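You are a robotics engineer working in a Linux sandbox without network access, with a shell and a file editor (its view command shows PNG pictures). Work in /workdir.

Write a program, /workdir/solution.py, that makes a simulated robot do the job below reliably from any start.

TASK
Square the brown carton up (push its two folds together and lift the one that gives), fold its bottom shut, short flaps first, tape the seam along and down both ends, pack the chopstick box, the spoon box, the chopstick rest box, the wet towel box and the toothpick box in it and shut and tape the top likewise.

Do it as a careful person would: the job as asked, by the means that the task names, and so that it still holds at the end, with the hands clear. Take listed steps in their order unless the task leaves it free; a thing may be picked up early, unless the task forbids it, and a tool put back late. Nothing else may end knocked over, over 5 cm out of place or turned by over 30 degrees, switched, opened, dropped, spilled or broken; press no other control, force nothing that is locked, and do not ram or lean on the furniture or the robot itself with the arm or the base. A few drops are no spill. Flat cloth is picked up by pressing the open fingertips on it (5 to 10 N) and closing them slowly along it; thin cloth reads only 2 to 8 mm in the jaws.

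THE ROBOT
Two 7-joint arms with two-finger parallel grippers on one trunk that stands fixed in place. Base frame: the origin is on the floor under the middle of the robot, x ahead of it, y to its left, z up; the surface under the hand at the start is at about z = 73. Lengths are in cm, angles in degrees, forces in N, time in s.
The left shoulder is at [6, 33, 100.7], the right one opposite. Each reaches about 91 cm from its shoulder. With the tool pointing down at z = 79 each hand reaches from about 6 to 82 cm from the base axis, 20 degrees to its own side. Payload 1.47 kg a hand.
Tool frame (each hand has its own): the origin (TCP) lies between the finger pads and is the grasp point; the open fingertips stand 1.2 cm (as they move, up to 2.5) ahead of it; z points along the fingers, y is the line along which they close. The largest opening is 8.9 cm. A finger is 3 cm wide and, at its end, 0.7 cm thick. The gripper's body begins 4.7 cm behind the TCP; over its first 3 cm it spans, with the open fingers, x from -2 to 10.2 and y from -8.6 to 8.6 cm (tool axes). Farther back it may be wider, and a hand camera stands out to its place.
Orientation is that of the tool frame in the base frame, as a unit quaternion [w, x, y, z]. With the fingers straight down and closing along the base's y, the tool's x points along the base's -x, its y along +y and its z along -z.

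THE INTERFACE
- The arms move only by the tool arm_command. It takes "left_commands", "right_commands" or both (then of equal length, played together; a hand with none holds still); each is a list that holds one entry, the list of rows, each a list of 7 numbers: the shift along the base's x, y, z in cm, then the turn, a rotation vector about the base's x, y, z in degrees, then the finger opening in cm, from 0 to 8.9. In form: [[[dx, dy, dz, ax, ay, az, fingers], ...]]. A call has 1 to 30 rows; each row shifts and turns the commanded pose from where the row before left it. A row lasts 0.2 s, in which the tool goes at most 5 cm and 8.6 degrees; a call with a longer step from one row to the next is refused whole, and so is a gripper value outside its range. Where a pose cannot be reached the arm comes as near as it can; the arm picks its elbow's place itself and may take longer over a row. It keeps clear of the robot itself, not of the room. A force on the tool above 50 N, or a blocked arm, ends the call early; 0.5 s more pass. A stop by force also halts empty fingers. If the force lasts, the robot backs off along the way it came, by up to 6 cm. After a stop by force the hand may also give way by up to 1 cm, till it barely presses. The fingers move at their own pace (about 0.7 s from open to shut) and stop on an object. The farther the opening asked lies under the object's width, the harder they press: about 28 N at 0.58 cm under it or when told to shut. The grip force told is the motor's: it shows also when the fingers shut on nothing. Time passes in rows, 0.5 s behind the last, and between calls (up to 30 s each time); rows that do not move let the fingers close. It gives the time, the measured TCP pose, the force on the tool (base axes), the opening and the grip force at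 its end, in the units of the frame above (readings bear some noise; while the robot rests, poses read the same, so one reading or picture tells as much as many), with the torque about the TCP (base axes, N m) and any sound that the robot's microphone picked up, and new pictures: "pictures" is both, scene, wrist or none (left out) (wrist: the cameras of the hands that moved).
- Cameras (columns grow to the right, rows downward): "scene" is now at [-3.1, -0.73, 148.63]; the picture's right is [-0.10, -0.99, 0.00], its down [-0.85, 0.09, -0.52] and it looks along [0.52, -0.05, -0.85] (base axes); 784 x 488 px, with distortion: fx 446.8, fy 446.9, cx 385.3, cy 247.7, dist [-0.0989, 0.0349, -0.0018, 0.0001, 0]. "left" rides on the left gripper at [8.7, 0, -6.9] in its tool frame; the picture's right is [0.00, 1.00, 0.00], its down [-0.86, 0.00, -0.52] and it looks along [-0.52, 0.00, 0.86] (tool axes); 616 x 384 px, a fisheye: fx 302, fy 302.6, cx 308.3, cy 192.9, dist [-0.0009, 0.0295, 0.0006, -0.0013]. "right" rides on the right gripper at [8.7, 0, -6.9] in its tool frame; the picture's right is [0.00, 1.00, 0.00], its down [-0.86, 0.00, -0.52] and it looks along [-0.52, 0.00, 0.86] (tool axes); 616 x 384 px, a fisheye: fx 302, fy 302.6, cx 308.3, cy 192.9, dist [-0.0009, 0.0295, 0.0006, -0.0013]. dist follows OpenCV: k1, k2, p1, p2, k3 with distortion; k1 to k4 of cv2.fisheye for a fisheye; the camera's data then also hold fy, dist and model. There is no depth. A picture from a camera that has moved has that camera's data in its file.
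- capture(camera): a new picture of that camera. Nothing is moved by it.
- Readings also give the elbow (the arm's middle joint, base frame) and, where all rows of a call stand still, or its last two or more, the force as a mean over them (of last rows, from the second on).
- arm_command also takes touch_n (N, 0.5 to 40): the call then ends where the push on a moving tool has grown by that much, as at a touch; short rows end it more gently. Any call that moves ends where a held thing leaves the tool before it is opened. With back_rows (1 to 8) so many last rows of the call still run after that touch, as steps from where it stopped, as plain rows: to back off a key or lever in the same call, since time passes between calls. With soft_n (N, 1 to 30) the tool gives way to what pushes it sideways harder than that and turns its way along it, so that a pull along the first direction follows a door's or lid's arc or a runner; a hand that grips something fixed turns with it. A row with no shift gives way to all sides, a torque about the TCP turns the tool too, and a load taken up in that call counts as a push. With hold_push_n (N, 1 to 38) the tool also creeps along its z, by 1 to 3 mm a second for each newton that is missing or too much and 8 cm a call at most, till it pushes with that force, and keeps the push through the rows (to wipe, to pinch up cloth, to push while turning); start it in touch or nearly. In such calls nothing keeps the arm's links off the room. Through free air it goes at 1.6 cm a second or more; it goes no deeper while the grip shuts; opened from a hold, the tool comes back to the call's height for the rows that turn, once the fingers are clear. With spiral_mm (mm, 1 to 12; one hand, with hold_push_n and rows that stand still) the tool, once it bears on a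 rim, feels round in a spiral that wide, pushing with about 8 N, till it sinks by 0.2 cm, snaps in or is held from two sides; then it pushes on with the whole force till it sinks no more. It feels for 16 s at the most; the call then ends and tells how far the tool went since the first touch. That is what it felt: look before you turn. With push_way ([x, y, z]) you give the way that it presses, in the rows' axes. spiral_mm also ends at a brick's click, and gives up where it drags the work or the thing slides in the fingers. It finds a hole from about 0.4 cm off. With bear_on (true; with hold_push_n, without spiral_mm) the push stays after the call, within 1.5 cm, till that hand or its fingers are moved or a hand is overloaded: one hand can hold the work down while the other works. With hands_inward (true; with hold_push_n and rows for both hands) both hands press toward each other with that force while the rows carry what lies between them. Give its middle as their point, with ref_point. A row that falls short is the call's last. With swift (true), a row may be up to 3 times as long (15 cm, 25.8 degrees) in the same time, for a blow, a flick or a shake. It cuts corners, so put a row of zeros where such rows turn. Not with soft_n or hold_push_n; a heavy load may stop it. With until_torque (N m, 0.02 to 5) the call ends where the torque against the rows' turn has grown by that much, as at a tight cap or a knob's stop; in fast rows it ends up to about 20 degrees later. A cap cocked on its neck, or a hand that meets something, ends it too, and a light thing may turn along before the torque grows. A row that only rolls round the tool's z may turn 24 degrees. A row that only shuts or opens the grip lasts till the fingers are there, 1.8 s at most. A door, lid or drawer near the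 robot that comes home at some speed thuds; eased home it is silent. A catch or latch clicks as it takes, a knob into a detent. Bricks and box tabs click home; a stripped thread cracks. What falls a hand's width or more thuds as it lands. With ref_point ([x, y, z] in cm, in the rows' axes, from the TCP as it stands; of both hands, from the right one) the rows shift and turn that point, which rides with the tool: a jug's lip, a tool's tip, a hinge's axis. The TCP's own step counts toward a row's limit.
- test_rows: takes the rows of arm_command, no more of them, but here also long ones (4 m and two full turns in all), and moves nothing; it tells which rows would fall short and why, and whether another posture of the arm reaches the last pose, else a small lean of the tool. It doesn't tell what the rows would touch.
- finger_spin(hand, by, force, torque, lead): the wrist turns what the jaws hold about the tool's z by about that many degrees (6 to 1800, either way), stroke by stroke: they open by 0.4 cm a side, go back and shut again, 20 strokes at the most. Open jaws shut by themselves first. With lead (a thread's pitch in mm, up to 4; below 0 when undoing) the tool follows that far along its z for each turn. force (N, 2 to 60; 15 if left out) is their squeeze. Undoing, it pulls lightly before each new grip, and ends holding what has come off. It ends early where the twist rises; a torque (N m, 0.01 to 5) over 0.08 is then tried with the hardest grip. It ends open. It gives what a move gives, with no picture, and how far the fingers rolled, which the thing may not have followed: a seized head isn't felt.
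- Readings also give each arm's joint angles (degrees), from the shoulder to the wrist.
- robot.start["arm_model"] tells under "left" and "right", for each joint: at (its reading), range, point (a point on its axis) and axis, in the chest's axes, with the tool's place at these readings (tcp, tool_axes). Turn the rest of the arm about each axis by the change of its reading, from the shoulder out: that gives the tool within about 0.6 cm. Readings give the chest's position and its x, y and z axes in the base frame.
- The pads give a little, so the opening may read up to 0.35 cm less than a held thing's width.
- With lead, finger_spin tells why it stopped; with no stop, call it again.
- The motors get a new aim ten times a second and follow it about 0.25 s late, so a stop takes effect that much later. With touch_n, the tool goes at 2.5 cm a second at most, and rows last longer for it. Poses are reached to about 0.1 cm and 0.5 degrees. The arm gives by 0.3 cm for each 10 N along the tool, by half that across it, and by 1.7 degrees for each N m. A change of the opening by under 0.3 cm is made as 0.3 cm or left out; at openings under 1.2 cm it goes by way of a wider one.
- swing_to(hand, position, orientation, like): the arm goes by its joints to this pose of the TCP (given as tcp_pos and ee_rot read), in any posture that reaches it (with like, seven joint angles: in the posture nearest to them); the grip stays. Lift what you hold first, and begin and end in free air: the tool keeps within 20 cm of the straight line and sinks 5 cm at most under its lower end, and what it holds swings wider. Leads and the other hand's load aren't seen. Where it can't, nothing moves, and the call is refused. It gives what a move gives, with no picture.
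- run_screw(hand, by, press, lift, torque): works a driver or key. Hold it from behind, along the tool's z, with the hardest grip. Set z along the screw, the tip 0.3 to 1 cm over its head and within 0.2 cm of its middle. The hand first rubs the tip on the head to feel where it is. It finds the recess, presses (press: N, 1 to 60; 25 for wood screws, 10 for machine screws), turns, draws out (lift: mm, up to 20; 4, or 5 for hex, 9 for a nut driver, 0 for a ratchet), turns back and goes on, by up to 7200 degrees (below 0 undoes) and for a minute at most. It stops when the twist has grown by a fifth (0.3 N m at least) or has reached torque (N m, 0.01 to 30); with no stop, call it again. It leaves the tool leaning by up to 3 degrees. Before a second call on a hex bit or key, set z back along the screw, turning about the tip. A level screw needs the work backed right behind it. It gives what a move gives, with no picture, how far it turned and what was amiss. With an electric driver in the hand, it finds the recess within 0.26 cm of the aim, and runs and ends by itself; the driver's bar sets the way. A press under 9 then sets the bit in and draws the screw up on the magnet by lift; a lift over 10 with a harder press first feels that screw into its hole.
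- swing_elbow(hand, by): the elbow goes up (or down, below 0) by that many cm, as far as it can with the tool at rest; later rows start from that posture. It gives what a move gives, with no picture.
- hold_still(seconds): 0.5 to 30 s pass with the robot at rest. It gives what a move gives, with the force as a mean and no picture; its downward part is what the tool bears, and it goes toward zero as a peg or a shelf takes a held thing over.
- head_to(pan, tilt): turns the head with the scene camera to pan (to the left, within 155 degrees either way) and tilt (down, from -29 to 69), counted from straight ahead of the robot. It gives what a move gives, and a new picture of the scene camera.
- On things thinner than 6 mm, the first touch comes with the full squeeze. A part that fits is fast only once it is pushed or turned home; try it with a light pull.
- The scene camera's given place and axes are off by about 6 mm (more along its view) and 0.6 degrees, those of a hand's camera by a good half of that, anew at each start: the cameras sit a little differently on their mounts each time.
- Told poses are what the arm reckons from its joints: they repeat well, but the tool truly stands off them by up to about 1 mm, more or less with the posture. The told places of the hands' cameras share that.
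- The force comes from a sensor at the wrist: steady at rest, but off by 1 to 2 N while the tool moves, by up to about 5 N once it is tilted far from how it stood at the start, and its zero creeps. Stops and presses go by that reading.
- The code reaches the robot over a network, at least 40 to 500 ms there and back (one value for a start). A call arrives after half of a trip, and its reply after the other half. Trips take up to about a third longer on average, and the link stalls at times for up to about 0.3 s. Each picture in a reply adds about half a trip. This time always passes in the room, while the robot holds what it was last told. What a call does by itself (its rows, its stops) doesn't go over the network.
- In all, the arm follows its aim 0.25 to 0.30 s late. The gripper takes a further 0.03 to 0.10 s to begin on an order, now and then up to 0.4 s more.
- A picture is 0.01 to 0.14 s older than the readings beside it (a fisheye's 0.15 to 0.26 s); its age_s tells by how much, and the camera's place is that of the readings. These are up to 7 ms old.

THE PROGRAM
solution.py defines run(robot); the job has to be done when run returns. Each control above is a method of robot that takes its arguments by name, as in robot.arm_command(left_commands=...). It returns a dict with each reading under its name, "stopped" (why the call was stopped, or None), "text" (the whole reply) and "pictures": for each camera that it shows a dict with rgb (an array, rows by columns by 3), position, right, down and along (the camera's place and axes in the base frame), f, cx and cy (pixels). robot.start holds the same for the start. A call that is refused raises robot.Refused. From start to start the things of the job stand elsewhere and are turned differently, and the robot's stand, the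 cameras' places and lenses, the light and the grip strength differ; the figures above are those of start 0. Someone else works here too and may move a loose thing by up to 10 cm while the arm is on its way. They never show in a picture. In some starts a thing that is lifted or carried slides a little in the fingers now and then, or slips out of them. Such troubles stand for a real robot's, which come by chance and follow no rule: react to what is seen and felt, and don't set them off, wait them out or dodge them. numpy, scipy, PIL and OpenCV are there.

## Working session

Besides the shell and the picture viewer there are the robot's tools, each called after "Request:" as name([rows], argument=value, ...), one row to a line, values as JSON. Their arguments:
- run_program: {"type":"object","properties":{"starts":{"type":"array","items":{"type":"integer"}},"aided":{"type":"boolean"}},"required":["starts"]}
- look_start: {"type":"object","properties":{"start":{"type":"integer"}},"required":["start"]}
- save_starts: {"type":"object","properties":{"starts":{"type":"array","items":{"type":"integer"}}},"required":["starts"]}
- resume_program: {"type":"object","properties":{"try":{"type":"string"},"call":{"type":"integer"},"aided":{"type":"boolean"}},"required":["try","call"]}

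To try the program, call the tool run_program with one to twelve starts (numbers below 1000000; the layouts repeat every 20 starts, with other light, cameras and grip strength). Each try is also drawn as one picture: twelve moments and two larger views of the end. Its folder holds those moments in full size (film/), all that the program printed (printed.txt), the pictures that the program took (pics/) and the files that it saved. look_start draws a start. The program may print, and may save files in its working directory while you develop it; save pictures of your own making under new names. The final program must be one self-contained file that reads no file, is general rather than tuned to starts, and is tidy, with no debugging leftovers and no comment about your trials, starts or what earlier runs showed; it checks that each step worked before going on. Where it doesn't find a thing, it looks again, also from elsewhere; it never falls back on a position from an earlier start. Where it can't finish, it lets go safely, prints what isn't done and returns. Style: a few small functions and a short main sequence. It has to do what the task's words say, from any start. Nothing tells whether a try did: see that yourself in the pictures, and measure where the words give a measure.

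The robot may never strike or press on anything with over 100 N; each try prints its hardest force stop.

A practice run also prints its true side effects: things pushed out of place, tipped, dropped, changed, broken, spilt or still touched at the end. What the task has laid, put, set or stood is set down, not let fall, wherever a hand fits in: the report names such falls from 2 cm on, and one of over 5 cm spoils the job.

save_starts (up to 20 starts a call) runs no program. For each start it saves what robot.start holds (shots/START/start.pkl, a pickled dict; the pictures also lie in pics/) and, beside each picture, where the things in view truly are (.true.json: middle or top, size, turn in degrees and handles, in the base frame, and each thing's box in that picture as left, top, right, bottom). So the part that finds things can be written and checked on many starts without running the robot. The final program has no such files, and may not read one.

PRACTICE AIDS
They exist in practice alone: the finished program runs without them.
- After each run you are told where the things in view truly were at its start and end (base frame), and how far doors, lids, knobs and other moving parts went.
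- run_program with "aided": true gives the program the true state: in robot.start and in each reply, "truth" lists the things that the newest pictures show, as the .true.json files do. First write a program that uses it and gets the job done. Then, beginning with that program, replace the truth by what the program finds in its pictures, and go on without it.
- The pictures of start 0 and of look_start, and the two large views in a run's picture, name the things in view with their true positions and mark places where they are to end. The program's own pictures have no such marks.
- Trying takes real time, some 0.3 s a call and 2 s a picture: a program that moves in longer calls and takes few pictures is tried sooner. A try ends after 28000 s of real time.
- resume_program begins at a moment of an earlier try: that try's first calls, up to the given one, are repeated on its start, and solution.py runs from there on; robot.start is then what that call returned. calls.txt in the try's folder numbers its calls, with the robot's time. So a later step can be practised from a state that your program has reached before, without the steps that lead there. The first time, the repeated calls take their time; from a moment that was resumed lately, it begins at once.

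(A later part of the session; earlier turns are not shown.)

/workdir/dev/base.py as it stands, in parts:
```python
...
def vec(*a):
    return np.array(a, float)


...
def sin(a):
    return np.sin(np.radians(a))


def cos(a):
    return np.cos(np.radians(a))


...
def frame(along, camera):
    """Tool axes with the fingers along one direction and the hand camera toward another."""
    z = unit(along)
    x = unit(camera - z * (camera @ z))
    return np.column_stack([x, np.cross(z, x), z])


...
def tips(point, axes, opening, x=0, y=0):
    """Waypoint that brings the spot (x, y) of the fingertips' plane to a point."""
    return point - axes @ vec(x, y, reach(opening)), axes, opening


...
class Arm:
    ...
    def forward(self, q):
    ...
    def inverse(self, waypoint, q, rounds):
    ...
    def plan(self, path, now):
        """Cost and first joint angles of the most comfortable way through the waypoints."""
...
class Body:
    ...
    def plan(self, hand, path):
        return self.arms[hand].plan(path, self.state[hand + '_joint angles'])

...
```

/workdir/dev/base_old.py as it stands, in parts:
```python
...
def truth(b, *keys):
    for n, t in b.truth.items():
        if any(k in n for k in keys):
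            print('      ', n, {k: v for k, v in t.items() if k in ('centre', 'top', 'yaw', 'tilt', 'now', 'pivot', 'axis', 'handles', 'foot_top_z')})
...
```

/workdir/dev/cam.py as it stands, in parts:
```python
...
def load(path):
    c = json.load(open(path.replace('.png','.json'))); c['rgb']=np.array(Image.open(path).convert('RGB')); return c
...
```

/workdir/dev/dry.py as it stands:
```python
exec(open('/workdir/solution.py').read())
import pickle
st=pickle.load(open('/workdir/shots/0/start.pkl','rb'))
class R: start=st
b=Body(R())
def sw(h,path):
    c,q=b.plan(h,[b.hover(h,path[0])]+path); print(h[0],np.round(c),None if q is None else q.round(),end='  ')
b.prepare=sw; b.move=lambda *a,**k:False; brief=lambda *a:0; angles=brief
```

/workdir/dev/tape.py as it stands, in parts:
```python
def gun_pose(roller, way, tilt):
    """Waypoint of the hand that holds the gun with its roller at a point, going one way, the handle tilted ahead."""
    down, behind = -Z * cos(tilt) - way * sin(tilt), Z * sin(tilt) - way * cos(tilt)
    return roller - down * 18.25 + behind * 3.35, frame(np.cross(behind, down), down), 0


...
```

```bash
cd /workdir; cat > dev/truth.py <<'EOF'
import json,glob,pickle
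import numpy as np
def truth_of(s):
    T={}
    for f in sorted(glob.glob(f'/workdir/shots/{s}/pics/*.true.json')):
        d=json.load(open(f)); d=d if isinstance(d,list) else d.get('things',d)
        for t in d: T[t['name']]=t
    return T
EOF
python3 - <<'EOF'
exec(open('/workdir/dev/truth.py').read())
for s in range(20):
    T=truth_of(s)
    g=lambda n:T.get(n,{}).get('centre')
    c=np.array(g('brown carton'))
    rel=lambda n:','.join(map(str,(np.array(g(n))-c)[:2].round().astype(int).tolist())) if g(n) else None
    print(s,c[:2],*[f"{n[:5]} {rel(n)}/{int(T[n]['yaw'])} " if n in T else n[:5]+' - ' for n in('red tape gun','chopstick box','spoon box','chopstick rest box','wet towel box','toothpick box')])
st=pickle.load(open('/workdir/shots/0/start.pkl','rb')); m=st['arm_model']['right']; print(np.round(m['point'],1).tolist(),np.round(m['axis'],2).tolist(),m['tcp'],m['at'])
EOF
```

```text
0 [43.6 10.6] red t 0,-39/0  chops 4,-55/166  spoon -11,23/-88  chops -3,22/-93  wet t 5,26/74  tooth 16,20/-14 
1 [65.5 10.5] red t 0,-39/0  chops 5,-55/146  spoon -11,23/-88  chops -3,22/-93  wet t 5,23/-89  tooth 13,27/-168 
2 [43.9  4.3] red t -  chops 2,-52/1  spoon -11,22/-92  chops -3,24/-86  wet t 4,23/-88  tooth 16,25/145 
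3 [48.9  5.4] red t -  chops 1,-52/1  spoon -12,23/-87  chops -4,22/-92  wet t 6,32/97  tooth 15,24/99 
4 [43.2  5.5] red t -  chops 2,-52/6  spoon -12,21/97  chops 2,22/90  wet t 5,33/9  tooth 19,28/132 
5 [44.4 13. ] red t 1,-39/1  chops 5,-53/171  spoon -12,23/-87  chops -3,29/-94  wet t 4,23/-88  tooth 13,28/3 
6 [49.4 21. ] red t 0,-39/0  chops 9,-53/169  spoon -14,27/82  chops -3,30/-176  wet t 17,29/169  tooth 15,18/-149 
7 [44.7  4. ] red t 1,-39/1  chops -4,-55/-162  spoon -15,30/100  chops -4,22/-92  wet t 8,23/-111  tooth 19,24/174 
8 [37.9 12.5] red t -  chops 1,-52/0  spoon -11,23/-88  chops -3,22/-93  wet t 5,23/-89  tooth 16,16/80 
9 [39.9  9.4] red t -  chops 1,-55/-178  spoon -12,31/-82  chops -9,18/-169  wet t 0,31/87  tooth 18,18/-117 
10 [44.3  5.6] red t -  chops -3,-56/-6  spoon -14,28/89  chops -5,26/-91  wet t 5,27/-92  tooth 15,28/-118 
11 [40.1 17.2] red t -  chops 1,-52/0  spoon -11,23/-88  chops -3,22/-93  wet t 5,23/-89  tooth 15,24/71 
12 [44.9  9. ] red t -  chops 4,-52/1  spoon -12,23/-87  chops -4,26/-83  wet t 4,23/-88  tooth 17,26/172 
13 [44.8 -2.4] red t 0,-39/-1  chops -7,-54/-15  spoon -11,23/-89  chops -2,19/97  wet t 5,23/-90  tooth 14,16/36 
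14 [48.9 21.1] red t 1,-39/1  chops 10,-56/176  spoon -12,23/-87  chops -4,22/-92  wet t 4,23/-88  tooth 13,16/-17 
15 [49.1 14. ] red t 0,-39/0  chops 0,-52/0  spoon -14,25/92  chops -3,23/-93  wet t 7,30/-47  tooth 13,17/-127 
16 [39.1  9.1] red t 0,-39/-1  chops 0,-56/-146  spoon -14,22/-95  chops -2,26/-121  wet t 16,30/77  tooth 14,15/-4 
17 [39.5 13.5] red t -  chops 0,-52/0  spoon -16,28/-90  chops -3,22/-93  wet t 5,23/-89  tooth 17,26/39 Traceback (most recent call last):
  File "<stdin>", line 7, in <module>
IndexError: too many indices for array: array is 0-dimensional, but 1 were indexed
```

```bash
cd /workdir; cat > dev/caps.py <<'EOF'
exec(open('/workdir/dev/dry.py').read())
def spheres(arm,q):
    tcp,tool,P,A=[v[0] for v in arm.forward(q[None])]
    def foot(p,i): return P[i]+A[i]*((p-P[i])@A[i])
    sh=foot(P[1],0); el=foot(foot(P[3],2),3); el5=foot(el,4); wr=foot(P[5],4); w7=foot(wr,6); z=tool[:,2]
    segs=[(sh-Z*25,sh,6.5),(sh,el,7.5),(el,el5,7),(el5,(el5+wr)/2,6),((el5+wr)/2,wr,5),(wr,w7,5.5),(w7,tcp-z*15,4.5),(tcp-z*15,tcp-z*7,6),(tcp-z*5,tcp,2.5),(tcp+tool@vec(8.7,0,-6.9),tcp-z*15,2)]
    return np.array([[*(a+(c-a)*t),r] for a,c,r in segs for t in np.linspace(0,1,6)]),el,wr
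def gunballs(w):
    p,R,_=w; a=R[:,0]; bb=np.cross(a,R[:,2])
    return np.array([[*(p+a*t),1.8] for t in np.linspace(-10,2,7)]+[[*(p+a*8+bb*2.6+ (a*cos(k)+bb*sin(k))*2.6),3] for k in range(0,360,45)]+[[*(p+a*t-bb*3),2.5] for t in (8,11,14,17)])
def gap(S,T): return (np.linalg.norm(S[:,None,:3]-T[None,:,:3],axis=2)-S[:,None,3]-T[None,:,3]).min()
def track(h,path):
    c,q=b.arms[h].plan(path,vec(0,0,0,0,0,0,0))
    if q is None: return None
    out=[]
    for w in path:
        q=b.arms[h].inverse(w,q[None],20)[0][0]; out.append(q)
    return c,out
EOF
cat > /tmp/a.py <<'EOF'
exec(open('/workdir/dev/caps.py').read())
for c in (vec(44.5,5,92.5),vec(46,7,92.5),vec(46,7,84.3),vec(52,-6,92.5),vec(52,-6,84.3),vec(57,8,92.5),vec(57.5,-3,92.5),vec(57.5,-3,84.3),vec(57.5,5,92.5)):
    at=lambda l,z,t=0: gun_pose(c+Y*l+Z*z,Y,t)
    path=[at(-16,-5),at(-13.6,1.4),at(-4,1.4,10),at(4,1.4,30),at(11,1.4,45),at(13.6,0,45),at(13.6,-5,45)]
    r=track('right',path)
    if not r: print(c,'no right'); continue
    print(c,'right',round(r[0]),r[1][0].round(),r[1][-1].round(),'elbow',spheres(b.arms['right'],r[1][-1])[1].round())
    for name,w in (('straddle',tips(c-Y*2,frame(-Z,Y),8)),('straddle camx',tips(c+Y*1,frame(-Z,X),8)),('far45',tips(c+Y*8+X*6.8,frame(vec(-.3,-.7,-.65),X),0)),('far70',tips(c+Y*9+X*6.8,frame(vec(-.3,-.9,-.32),X),0)),('far70up',tips(c+Y*9+X*6.8,frame(vec(-.3,-.9,-.32),Z),0))):
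        l=track('left',[w])
        if not l: print('    ',name,'no'); continue
        L,el,wr=spheres(b.arms['left'],l[1][0])
        print('    ',name,round(l[0]),'arm',[round(gap(L,spheres(b.arms['right'],q)[0])) for q in r[1][3:]],'gun',[round(gap(L[:36],gunballs(w))) for w in path[3:]],'elbow',el.round())
EOF
python3 /tmp/a.py
```

```text
[44.5  5.  92.5] right 19 [ -14.  -51.   52.  158. -125.   24.  -12.] [ -68.  -63.  116.   80.  -50.   47. -111.] elbow [  0.  -6. 112.]
     straddle 3 arm [-1, 0, -1, 0] gun [3, 8, 10, 14] elbow [ 12.  28. 129.]
     straddle camx 2 arm [-3, 0, 0, 1] gun [2, 6, 9, 13] elbow [ 11.  29. 130.]
     far45 3 arm [6, -3, -3, -1] gun [5, -3, -1, 3] elbow [ 20.  32. 127.]
     far70 4 arm [6, -3, -5, -2] gun [9, -3, -5, -2] elbow [ 24.  35. 124.]
     far70up 5 arm [7, -3, -4, -2] gun [10, -3, -5, -2] elbow [ 24.  35. 124.]
[46.   7.  92.5] right 15 [  31.  -27.   14.  158. -122.   54.  -35.] [  56.   54.   34.   70. -119.   91. -110.] elbow [ 18. -10. 115.]
     straddle 3 arm [-1, 0, 0, 2] gun [3, 8, 10, 14] elbow [ 12.  29. 129.]
     straddle camx 2 arm [-3, 1, 1, 2] gun [2, 6, 9, 13] elbow [ 11.  30. 130.]
     far45 3 arm [4, -3, -3, -1] gun [4, -3, -1, 3] elbow [ 21.  33. 126.]
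     far70 4 arm [5, -4, -5, -2] gun [9, -4, -6, -3] elbow [ 25.  35. 123.]
     far70up 5 arm [4, -5, -5, -2] gun [8, -4, -6, -3] elbow [ 25.  34. 123.]
[46.   7.  84.3] right 18 [ -30.  -44.   78.  156. -122.   37.    0.] [ -76.  -70.  125.   70.  -53.   51. -105.] elbow [  3.  -4. 108.]
     straddle 3 arm [-1, 2, 2, 3] gun [3, 8, 10, 14] elbow [ 15.  27. 128.]
     straddle camx 2 arm [-3, 2, 2, 3] gun [2, 6, 9, 13] elbow [ 14.  28. 129.]
     far45 4 arm [6, 0, 0, 3] gun [4, -2, 1, 4] elbow [ 24.  34. 124.]
     far70 4 arm [6, -2, -2, 2] gun [8, -3, -4, -1] elbow [ 28.  36. 120.]
     far70up 5 arm [5, -2, -2, 2] gun [7, -4, -4, 0] elbow [ 29.  35. 120.]
[52.  -6.  92.5] right 20 [  34.  -30.  -20.  159. -157.   46.  -27.] [  49.   31.   20.  101. -113.   78.  -95.] elbow [ 17. -17. 123.]
     straddle 3 arm [-1, 1, 1, 3] gun [3, 7, 10, 14] elbow [ 21.  20. 123.]
     straddle camx 3 arm [-3, 2, 2, 4] gun [2, 6, 8, 12] elbow [ 20.  22. 125.]
     far45 3 arm [8, 3, 2, 4] gun [8, -4, -4, 0] elbow [ 27.  31. 122.]
     far70 4 arm [11, 4, 3, 4] gun [14, 1, -2, -2] elbow [ 29.  32. 120.]
     far70up 5 arm [8, 3, 2, 4] gun [13, 0, -2, -3] elbow [ 29.  31. 120.]
[52.  -6.  84.3] right 24 [   6.  -14.   11.  163. -160.   60.   -7.] [  34.   45.   39.  102. -126.   91.  -92.] elbow [ 24. -17. 119.]
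     straddle 3 arm [-1, 1, 1, 1] gun [3, 7, 10, 14] elbow [ 22.  19. 122.]
     straddle camx 3 arm [-3, 2, 2, 3] gun [2, 6, 8, 12] elbow [ 21.  21. 123.]
     far45 4 arm [8, 3, 2, 4] gun [8, -4, -3, 1] elbow [ 29.  32. 119.]
     far70 4 arm [11, 6, 4, 4] gun [13, 0, -2, -1] elbow [ 32.  33. 116.]
     far70up 5 arm [8, 5, 4, 4] gun [13, 0, -3, -2] elbow [ 31.  31. 116.]
[57.   8.  92.5] right 13 [  39.   -7.   -5.  141. -136.   54.  -31.] [  62.   65.   11.   44. -107.   70. -116.] elbow [ 19.  -7. 109.]
     straddle 3 arm [0, 3, 5, 8] gun [3, 8, 11, 15] elbow [ 20.  27. 126.]
     straddle camx 2 arm [-2, 3, 5, 8] gun [2, 7, 9, 13] elbow [ 19.  27. 127.]
     far45 3 arm [4, -3, -3, 1] gun [5, -5, -3, 1] elbow [ 30.  34. 118.]
     far70 4 arm [6, -4, -5, -2] gun [11, 0, -2, -5] elbow [ 32.  37. 114.]
     far70up 5 arm [7, -3, -4, -1] gun [12, 1, -2, -5] elbow [ 32.  38. 114.]
[57.5 -3.  92.5] right 15 [ -85.  -68.   86.  154.   -2.  -59. -111.] [ -73.  -81.   93.   91.  -18.   17. -125.] elbow [  2.  -4. 105.]
     straddle 3 arm [-1, 3, 3, 5] gun [3, 8, 10, 14] elbow [ 23.  20. 121.]
     straddle camx 2 arm [-3, 4, 5, 6] gun [2, 6, 9, 13] elbow [ 22.  22. 123.]
     far45 3 arm [8, 1, 0, 4] gun [9, -4, -5, -2] elbow [ 31.  32. 117.]
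     far70 4 arm [11, 2, 1, 3] gun [14, 2, -1, -3] elbow [ 32.  33. 115.]
     far70up 5 arm [8, 2, 0, 3] gun [14, 2, -1, -3] elbow [ 32.  32. 115.]
[57.5 -3.  84.3] right 22 [  30.   -3.  -11.  151. -158.   61.  -12.] [  54.   47.   10.   85. -115.   73.  -91.] elbow [ 20. -12. 117.]
     straddle 3 arm [-1, 1, 2, 3] gun [3, 8, 10, 14] elbow [ 24.  20. 120.]
     straddle camx 2 arm [-3, 2, 2, 3] gun [2, 6, 9, 13] elbow [ 24.  21. 121.]
     far45 3 arm [8, 2, 2, 4] gun [8, -5, -4, 0] elbow [ 32.  32. 114.]
     far70 4 arm [11, 3, 1, 4] gun [13, 0, -2, -3] elbow [ 34.  33. 111.]
     far70up 5 arm [8, 3, 2, 4] gun [13, 0, -2, -3] elbow [ 34.  33. 111.]
[57.5  5.  92.5] right 13 [  35.   -9.   -6.  143. -141.   51.  -28.] [  58.   56.   12.   59. -110.   71. -110.] elbow [ 19.  -9. 113.]
     straddle 3 arm [0, 2, 3, 5] gun [3, 8, 11, 15] elbow [ 21.  24. 125.]
     straddle camx 2 arm [-2, 2, 4, 6] gun [2, 7, 9, 13] elbow [ 20.  25. 126.]
     far45 3 arm [6, -2, -3, 1] gun [6, -5, -3, 0] elbow [ 31.  33. 117.]
     far70 4 arm [7, -3, -4, -1] gun [12, 0, -2, -5] elbow [ 32.  35. 114.]
     far70up 5 arm [7, -3, -4, -1] gun [11, 0, -2, -5] elbow [ 32.  35. 114.]
```

```bash
cd /workdir; ls; ls dev runs; wc -l dev/*.py; cat dev/base.py
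```

```text
__pycache__
dev
pics
runs
shots
solution.py
start0
v
dev:
base.py
base_old.py
cam.py
caps.py
dbg.py
dry.py
e1.py
e2.py
e3.py
flip.py
fold.py
kin.py
m.py
mont.py
s1.py
s2.py
t1.py
tape.py
truth.py

runs:
002_start0
003_start0
004_start0
005_start0
006_start0
007_start0
008_start0
008_start1
009_start0
010_start0
011_start0
012_start0
013_start0
014_start0
015_start0
016_start0
017_start0
018_start0
019_start0
020_start0
021_start0
022_start0
  214 dev/base.py
  174 dev/base_old.py
   39 dev/cam.py
   18 dev/caps.py
   13 dev/dbg.py
    8 dev/dry.py
   20 dev/e1.py
   21 dev/e2.py
   25 dev/e3.py
   32 dev/flip.py
   54 dev/fold.py
   42 dev/kin.py
   18 dev/m.py
   13 dev/mont.py
   30 dev/s1.py
   51 dev/s2.py
   17 dev/t1.py
   15 dev/tape.py
    8 dev/truth.py
  812 total
import re
import cv2
import numpy as np
from scipy.spatial.transform import Rotation

X, Y, Z = np.eye(3)
HANDS = ('left', 'right')
SIDE = {'left': 1, 'right': -1}
BOARD = 73.8


class Trouble(Exception):
    """A step did not work."""


def vec(*a):
    return np.array(a, float)


def unit(v):
    return np.asarray(v, float) / np.linalg.norm(v)


def sin(a):
    return np.sin(np.radians(a))


def cos(a):
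    return np.cos(np.radians(a))


def rot(axis, angle):
    return Rotation.from_rotvec(angle * unit(axis), degrees=True).as_matrix()


def frame(along, camera):
    """Tool axes with the fingers along one direction and the hand camera toward another."""
    z = unit(along)
    x = unit(camera - z * (camera @ z))
    return np.column_stack([x, np.cross(z, x), z])


def reach(opening):
    """How far the fingertips stand ahead of the TCP."""
    return np.sqrt(30.25 - (opening / 2 - .81) ** 2) - 2.97


def tips(point, axes, opening, x=0, y=0):
    """Waypoint that brings the spot (x, y) of the fingertips' plane to a point."""
    return point - axes @ vec(x, y, reach(opening)), axes, opening


def shifted(waypoint, shift):
    return (waypoint[0] + shift, *waypoint[1:])


class Arm:
    """Kinematics of one arm, for choosing postures."""

    def __init__(self, start, hand):
        model, chest = start['arm_model'][hand], vec(*start['chest position'])
        self.at, self.range = np.array(model['at']), np.array(model['range'])
        self.points, self.axes = model['point'] + chest, [unit(a) for a in model['axis']]
        self.tcp, self.tool = model['tcp'] + chest, np.transpose(model['tool_axes'])

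    def forward(self, q):
        turn, shift, points, axes = np.tile(np.eye(3), (len(q), 1, 1)), np.zeros((len(q), 3)), [], []
        for point, axis, angle in zip(self.points, self.axes, (q - self.at).T):
            points.append(turn @ point + shift)
            axes.append(turn @ axis)
            k, a = np.cross(np.eye(3), axis), angle[:, None, None]
            turn = turn @ (np.eye(3) + sin(a) * k + (1 - cos(a)) * (k @ k))
            shift = points[-1] - turn @ point
        return turn @ self.tcp + shift, turn @ self.tool, np.stack(points, 1), np.stack(axes, 1)

    def inverse(self, waypoint, q, rounds):
        low, high = self.range[:, 0] + 2, self.range[:, 1] - 2
        for _ in range(rounds):
            tcp, tool, points, axes = self.forward(q)
            miss = np.c_[waypoint[0] - tcp, 20 * Rotation.from_matrix(waypoint[1] @ tool.transpose(0, 2, 1)).as_rotvec()]
            jac = np.concatenate([np.cross(axes, tcp[:, None] - points), 20 * axes], 2)
            free = jac * np.clip(np.minimum(q - low, high - q) / 20, .05, 1)[..., None]
            step = np.degrees(free @ np.linalg.solve(jac.transpose(0, 2, 1) @ free + .5 * np.eye(6), miss[..., None]))[..., 0]
            q = np.clip(q + step * np.minimum(1, 20 / (np.abs(step).max(1, keepdims=True) + 1e-9)), low, high)
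        return q, np.linalg.norm(miss, axis=1) < .2

    def plan(self, path, now):
        """Cost and first joint angles of the most comfortable way through the waypoints."""
        q = vec(0, 10, 0, 110, 0, 20, 0) + np.random.default_rng(0).uniform(-1, 1, (90, 7)) * [70, 40, 50, 40, 170, 90, 170]
        ways = np.zeros((len(q), 0, 7))
        for i, waypoint in enumerate(path):
            q, ok = self.inverse(waypoint, q, 15 if i else 40)
            if not ok.any():
                return np.inf, None
            q, ways = q[ok], np.concatenate([ways, q[:, None]], 1)[ok]
        height = self.forward(ways.reshape(-1, 7))[2][..., 2].reshape(ways.shape).min(1)
        margin = np.minimum(ways - self.range[:, 0], self.range[:, 1] - ways).min((1, 2))
        cost = (25 - np.minimum(margin, 25) + np.abs(ways).max(1) @ [.03, 0, .03, 0, .04, 0, 0]
                + .1 * np.abs(np.diff(ways, axis=1)).max((1, 2), initial=0) + .005 * np.abs(ways[:, 0] - now).sum(1)
                + np.maximum(0, 108 - height[:, 3]) + 2 * np.maximum(0, 90 - height[:, 5]))
        return cost.min(), ways[cost.argmin(), 0]


class Body:
    """The robot, moved through waypoints (TCP position, tool axes, opening)."""

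    def __init__(self, robot):
        self.robot, self.state, self.truth = robot, {}, {}
        self.note(robot.start)
        self.arms = {h: Arm(robot.start, h) for h in HANDS}
        self.aim = {h: (*self.pose(h), min(self.state[h + '_width'], 8.9)) for h in HANDS}

    def note(self, reply):
        self.state.update(reply)
        self.truth.update({t['name']: t for t in reply.get('truth') or []})
        return reply

    def pose(self, hand):
        return vec(*self.state[hand + '_tcp_pos']), Rotation.from_quat(np.roll(self.state[hand + '_ee_rot'], -1)).as_matrix()

    def force(self, hand):
        return vec(*self.state[hand + '_contact_force'])

    def plan(self, hand, path):
        return self.arms[hand].plan(path, self.state[hand + '_joint angles'])

    def hover(self, hand, waypoint):
        """A pose like the waypoint's, high up on the hand's own side."""
        place, axes, opening = waypoint
        return vec(30, 27 * SIDE[hand], 139) + axes[:, 2] * [14, 10, 20] + Z * (axes[2, 2] + 1) * -16, axes, opening

    def retire(self, *hands):
        """Lift hands straight up and draw them to their own side."""
        self.move({h: [shifted(self.aim[h], Z * np.clip(108 - self.aim[h][0][2], 0, 30)), self.hover(h, self.aim[h])] for h in hands})

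    def prepare(self, hand, path):
        """From a retired pose, swing the arm into a posture that suits all of the waypoints."""
        start = self.hover(hand, path[0])
        cost, joints = self.plan(hand, [start] + path)
        print('  swing', hand, round(cost, 1), None if joints is None else joints.round())
        if joints is None:
            raise Trouble(f'the {hand} hand cannot reach its work')
        try:
            self.swing(hand, joints)
        except self.robot.Refused:
            print('  refused')
            now = vec(*self.state[hand + '_joint angles'])
            via = (joints if abs(joints[5]) < abs(now[5]) else now).copy()
            via[[4, 6]] = (now if abs(joints[5]) < abs(now[5]) else joints)[[4, 6]]
            for q in (via, joints):
                try:
                    self.swing(hand, q)
                except self.robot.Refused:
                    print('  refused', q.round())
                    (place,), (axes,) = self.arms[hand].forward(q[None])[:2]
                    self.go(hand, (place, axes, start[2]))
                print(self.state[hand + '_joint angles'])

    def swing(self, hand, joints):
        (place,), (axes,) = self.arms[hand].forward(joints[None])[:2]
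        reply = self.note(self.robot.swing_to(hand=hand, position=place.tolist(), like=joints.tolist(),
                                              orientation=np.roll(Rotation.from_matrix(axes).as_quat(), 1).tolist()))
        self.aim[hand] = (*self.pose(hand), self.aim[hand][2])
        if reply['stopped']:
            raise Trouble(reply['stopped'])

    def move(self, ways, step=4.5, turn=8, holding=False, **options):
        """Lead the hands through their waypoints in step with each other; tell whether a touch ended it."""
        poses, last = [], self.aim
        for stage in zip(*ways.values()):
            legs = {h: (w[0] - last[h][0], Rotation.from_matrix(w[1] @ last[h][1].T).as_rotvec(degrees=True)) for h, w in zip(ways, stage)}
            n = int(np.ceil(max(.1, *(max(np.linalg.norm(d) / step, np.linalg.norm(r) / turn) for d, r in legs.values()))))
            poses += [{h: (last[h][0] + d * k / n, Rotation.from_rotvec(r * k / n, degrees=True).as_matrix() @ last[h][1], w[2])
                       for (h, (d, r)), w in zip(legs.items(), stage)} for k in range(1, n + 1)]
            last = poses[-1]
        while poses:
            batch, poses = poses[:30], poses[30:]
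            rows = {h + '_commands': [[[*map(float, b[h][0] - a[h][0]),
                                        *map(float, Rotation.from_matrix(b[h][1] @ a[h][1].T).as_rotvec(degrees=True)), float(b[h][2])]
                                       for a, b in zip([self.aim] + batch, batch)]] for h in ways}
            stopped = self.note(self.robot.arm_command(**rows, **options))['stopped']
            if not stopped:
                self.aim.update(batch[-1])
                for h in ways:
                    if np.linalg.norm(self.pose(h)[0] - self.aim[h][0]) > 1.2 + .12 * np.linalg.norm(self.force(h)):
                        print(self.pose(h)[0], self.aim[h][0], self.state[h + '_joint angles'])
                        raise Trouble(f'the {h} hand fell short of its aim')
                continue
            row = int((re.findall(r'row (\d+)', stopped) or [len(batch)])[0])
            self.aim.update({h: (*self.pose(h), batch[min(row, len(batch)) - 1][h][2]) for h in ways})
            if 'as much as was asked' in stopped:
                return True
            print('  STOP', stopped[:150])
            if 'left the tool' not in stopped or holding:
                raise Trouble(stopped)
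            return self.move({h: [p[h] for p in batch[row - 1:] + poses] for h in ways}, step + .01, turn + .01, **options)
        return False

    def go(self, hand, *way, **options):
        return self.move({hand: way}, **options)

    def nudge(self, hand, shift, **options):
        return self.go(hand, shifted(self.aim[hand], shift), **options)

    def press(self, hand, way, force, most=2):
        """Creep along a direction until the hand pushes that hard."""
        for _ in range(8):
            missing = force + self.force(hand) @ way
            if abs(missing) < .15 * force + .5 or most <= 0:
                break
            step = min(missing / 25, most)
            most -= step
            self.nudge(hand, way * step, step=.3)
        return -self.force(hand) @ way
```

```bash
cd /workdir; for f in dbg flip fold tape m; do echo "#### $f"; cat dev/$f.py; done
```

```text
#### dbg

np.set_printoptions(precision=2, suppress=True, linewidth=200)
def snap(b, cam='scene'): return b.note(b.robot.capture(camera=cam))['pictures'][cam]
def brief(b, tag, hands=HANDS):
    l = b.state
    print(tag, 't', l['t'], *[f"{h[0]} {b.pose(h)[0].round(1)} F{np.round(l[h+'_contact_force']).astype(int)} w{l[h+'_width']}" for h in hands])
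def angles(b, cam='scene'):
    b.truth = {}; snap(b, cam)
    T = b.truth; g = lambda n: T.get('brown carton ' + n, {}).get('now', '-'); c = T.get('brown carton', {})
    print('    W', g('left wall'), g('right wall'), g('back wall'), 'B', *[g(k + ' bottom flap') for k in ('left', 'right', 'front', 'back')], 'T', *[g(k + ' top flap') for k in ('left', 'right', 'front', 'back')], *[c.get(k) for k in ('centre', 'yaw', 'tilt')])
def dump(b, *keys):
    for n, t in b.truth.items():
        if any(k in n for k in keys): print('     ', n, {k: v for k, v in t.items() if k not in ('name', 'box', 'moves', 'shut_open')})
#### flip


def flip(body, centre, yaw, goal, goal_yaw):
    """Press the end walls between both hands and roll the carton a quarter turn away from the robot."""
    def grip(hand, share, out=0, up=0):
        heading = rot(Z, yaw + share * (goal_yaw - yaw))
        roll = heading @ rot(Y, 90 * share)
        middle = centre + share * (goal - centre) + Z * up
        slant = roll @ rot(Y, -45 - bias) @ -Z
        along = heading[:, 1] * SIDE[hand]
        return tips(middle + along * (12.4 + out) - roll[:, 0] * 1.2, frame(slant * sin(30) - along * cos(30), -slant), 3, x=1.5)

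    def arc(hand, out):
        rise = lambda s: BOARD + 1.5 + (centre[2] - BOARD) * cos(90 * s) + (goal[2] - BOARD) * sin(90 * s) - np.interp(s, [0, 1], [centre[2], goal[2]])
        return [grip(hand, s, out, rise(s)) for s in np.linspace(0, 1, 7)]

    bias = float(np.interp(max(centre[0], goal[0]), [52, 62], [0, 25]))
    for h in HANDS:
        body.prepare(h, [grip(h, 0, 10, 18), grip(h, 0, 3)] + arc(h, 0)[::2] + [grip(h, 1), grip(h, 1, 8, 14)])
    body.move({h: [grip(h, 0, 10, 18), grip(h, 0, 4, 6), grip(h, 0, 2.5)] for h in HANDS})
    out = 0
    for _ in range(5):
        body.move({h: [grip(h, 0, out)] for h in HANDS}, step=.5); brief(body, 'press')
        squeeze = (body.force('left') - body.force('right')) @ rot(Z, yaw)[:, 1] / 2
        if squeeze > 7:
            break
        out -= (10 - squeeze) / 30
    body.move({h: arc(h, out) for h in HANDS}, step=2, turn=6, holding=True); brief(body, 'rolled'); angles(body)
    body.move({h: [grip(h, 1, out, -1.5)] for h in HANDS}, step=.25, touch_n=3); brief(body, 'down')
    side = rot(Z, goal_yaw)[:, 1]
    body.move({h: [shifted(body.aim[h], side * SIDE[h] * 3)] for h in HANDS}, step=.7)
    body.move({h: [grip(h, 1, 5, 4), grip(h, 1, 10, 16)] for h in HANDS})
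#### fold


def fold(body, top, yaw):
    """Fold the flaps that stand up from the rim round `top`; the left hand stays on the long ones."""
    across, along = rot(Z, yaw)[:, :2].T

    def leaning(hand, angle, camera):
        return frame(-Z * cos(angle) - SIDE[hand] * along * sin(angle), camera)

    def short(hand, angle, off=0, up=0):
        out = SIDE[hand] * along
        axes, normal = leaning(hand, 15, out), out * cos(angle) + Z * sin(angle)
        off += .2 + 1.5 * abs(normal @ axes[:, 0])
        return tips(top + out * (12.2 - 5 * sin(angle)) + Z * (5 * cos(angle) - .4 + up) + normal * off, axes, 0)

    def both_short(up):
        return tips(top + across * 3.6 + Z * up, frame(-Z, across), 8.9)

    def edge(out, place, angle, up=0):
        spot = top + along * place + out * (8.9 - 8.5 * sin(angle)) + Z * (8.5 * cos(angle) + .2 * sin(angle) + .4 + up)
        return tips(spot, leaning('right', 35, across), 0)

    def both_long(up):
        return tips(top + along * 6 + Z * (up + .6), leaning('left', 25, along), 8)

    def crease(out, place):
        body.go('right', edge(out, place, 0, 4), edge(out, place, 0, .8))
        if not body.go('right', edge(out, place, 0, -1.2), step=.3, touch_n=3):
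            raise Trouble('no flap under the finger')
        level = body.pose('right')[0][2] - edge(out, place, 0)[0][2]; print('level', level)
        body.press('right', -Z, 16); brief(body, 'edge')
        level = body.aim['right'][0][2] - edge(out, place, 0)[0][2]; print('level', level)
        for seg in ([5, 10, 16], [22, 28, 35, 42, 50, 58]):
            body.go('right', *[edge(out, place, a, level) for a in seg], step=.6); brief(body, seg[-1]); angles(body)

    if 0:
        body.prepare('left', [short('left', 0, 4, 12), short('left', 0), short('left', 135), both_short(12), both_short(0), both_long(0)])
        body.prepare('right', [short('right', 0, 4, 12), short('right', 0), short('right', 135)])
        body.move({h: [short(h, 0, 4, 12), short(h, 0, 2.5, 6), short(h, 0, 2)] for h in HANDS})
        body.move({h: [*[short(h, a) for a in (90, 105, 120, 130, 140)]] for h in HANDS}, step=1.5); brief(body, 140)
        body.move({h: [short(h, 90, 2), short(h, 90, 2, 12)] for h in HANDS})
    body.move({'left': [shifted(body.aim['left'], Z * 3), both_short(13)], 'right': [shifted(body.aim['right'], -along * 9), edge(-across, -10.5, 0, 6)]})
    body.go('left', both_short(4)); body.go('left', both_short(-1), step=1); brief(body, 'both'); angles(body)
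    crease(-across, -10.5)
    body.go('left', both_short(13), shifted(both_short(15), along * 15)); angles(body)
    body.go('right', *[edge(-across, -10.5, a) for a in (68, 78, 90)], step=1); brief(body, 90); angles(body)
    body.go('right', *[edge(-across, -10.5, a, .5) for a in (70, 55, 40)], edge(-across, -10.5, 30, 5), step=2); angles(body)
    crease(across, 0)
    body.go('right', *[edge(across, 0, a) for a in (68, 78, 88)], step=1); brief(body, 90); angles(body)
    body.go('right', *[edge(across, 0, a, .5) for a in (70, 55, 40)], edge(across, 0, 30, 5), step=2); angles(body)
    body.retire('right')
    body.go('left', both_long(14), both_long(7)); angles(body)
    body.go('left', both_long(.5), step=1); brief(body, 'straddle'); angles(body)
    body.press('left', -Z, 28); brief(body, 'pin'); angles(body)
#### tape


def gun_pose(roller, way, tilt):
    """Waypoint of the hand that holds the gun with its roller at a point, going one way, the handle tilted ahead."""
    down, behind = -Z * cos(tilt) - way * sin(tilt), Z * sin(tilt) - way * cos(tilt)
    return roller - down * 18.25 + behind * 3.35, frame(np.cross(behind, down), down), 0


def take_gun(body, grip, yaw):
    at = lambda up, opening: (grip + Z * up, frame(-Z, rot(Z, yaw)[:, 0]), opening)
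    body.prepare('right', [at(14, 6), at(0, 6)])
    body.go('right', at(14, 6), at(4, 6), at(0, 6), step=3)
    body.go('right', at(0, 0), at(0, 0), at(0, 0)); brief(body, 'grip')
    body.go('right', at(3, 0), step=1, holding=True); brief(body, 'lift')
    body.retire('right'); brief(body, 'up')
#### m
def run(robot):
    b = Body(robot); b.aim = {'left': (*b.aim['left'][:2], 8), 'right': (*b.aim['right'][:2], 0)}
    top = vec(44.6, 5.1, 92.5)
    at = lambda l, z, tilt=0, w=0: gun_pose(top + Y * l + Z * z + X * w, Y, tilt)
    f0 = b.force('right')
    def log(tag):
        l = b.state; p, R = b.pose('right'); roller = p + R[:, 0] * 18.25 - np.cross(R[:, 0], R[:, 2]) * 3.35 - top
        print(tag, roller[1:].round(1), 'F', (b.force('right') - f0)[1:].round(1), l['left_contact_force'][2], *[x for x in l['text'].split('\n') if 'hear' in x])
    b.press('left', -Z, 22)
    b.go('right', at(-14.5, -9), at(-13.45, -9), step=1); log('w')
    for l, z in ((-13.45, -7.5), (-13.45, -6), (-13.1, -6), (-13.1, -4.5), (-13.1, -3), (-12.7, -3), (-12.7, -1.5), (-12.7, 0), (-12.5, .6), (-12, .95), (-11, 1.05), (-9, 1.1), (-7, 1.15), (-5, 1.2), (-3, 1.25), (-1, 1.3), (0, 1.35)):
        b.go('right', at(l, z), step=.5); log((l, z))
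    for z in (2, 3, 4, 5, 6, 8, 10):
        b.go('right', at(0, z), step=1); log(z)
    print([k for k in b.state if not k.startswith(('left', 'right'))])
    b.go('right', at(-45, 12, 0, 8), step=3); snap(b)
    b.nudge('left', Z * 3, step=1)
    b.go('left', (vec(44, 20, 118), frame(-Z, X), 8.9), (vec(44.5, -14, 110), frame(-Z, -Y), 8.9)); snap(b, 'left'); angles(b)
```

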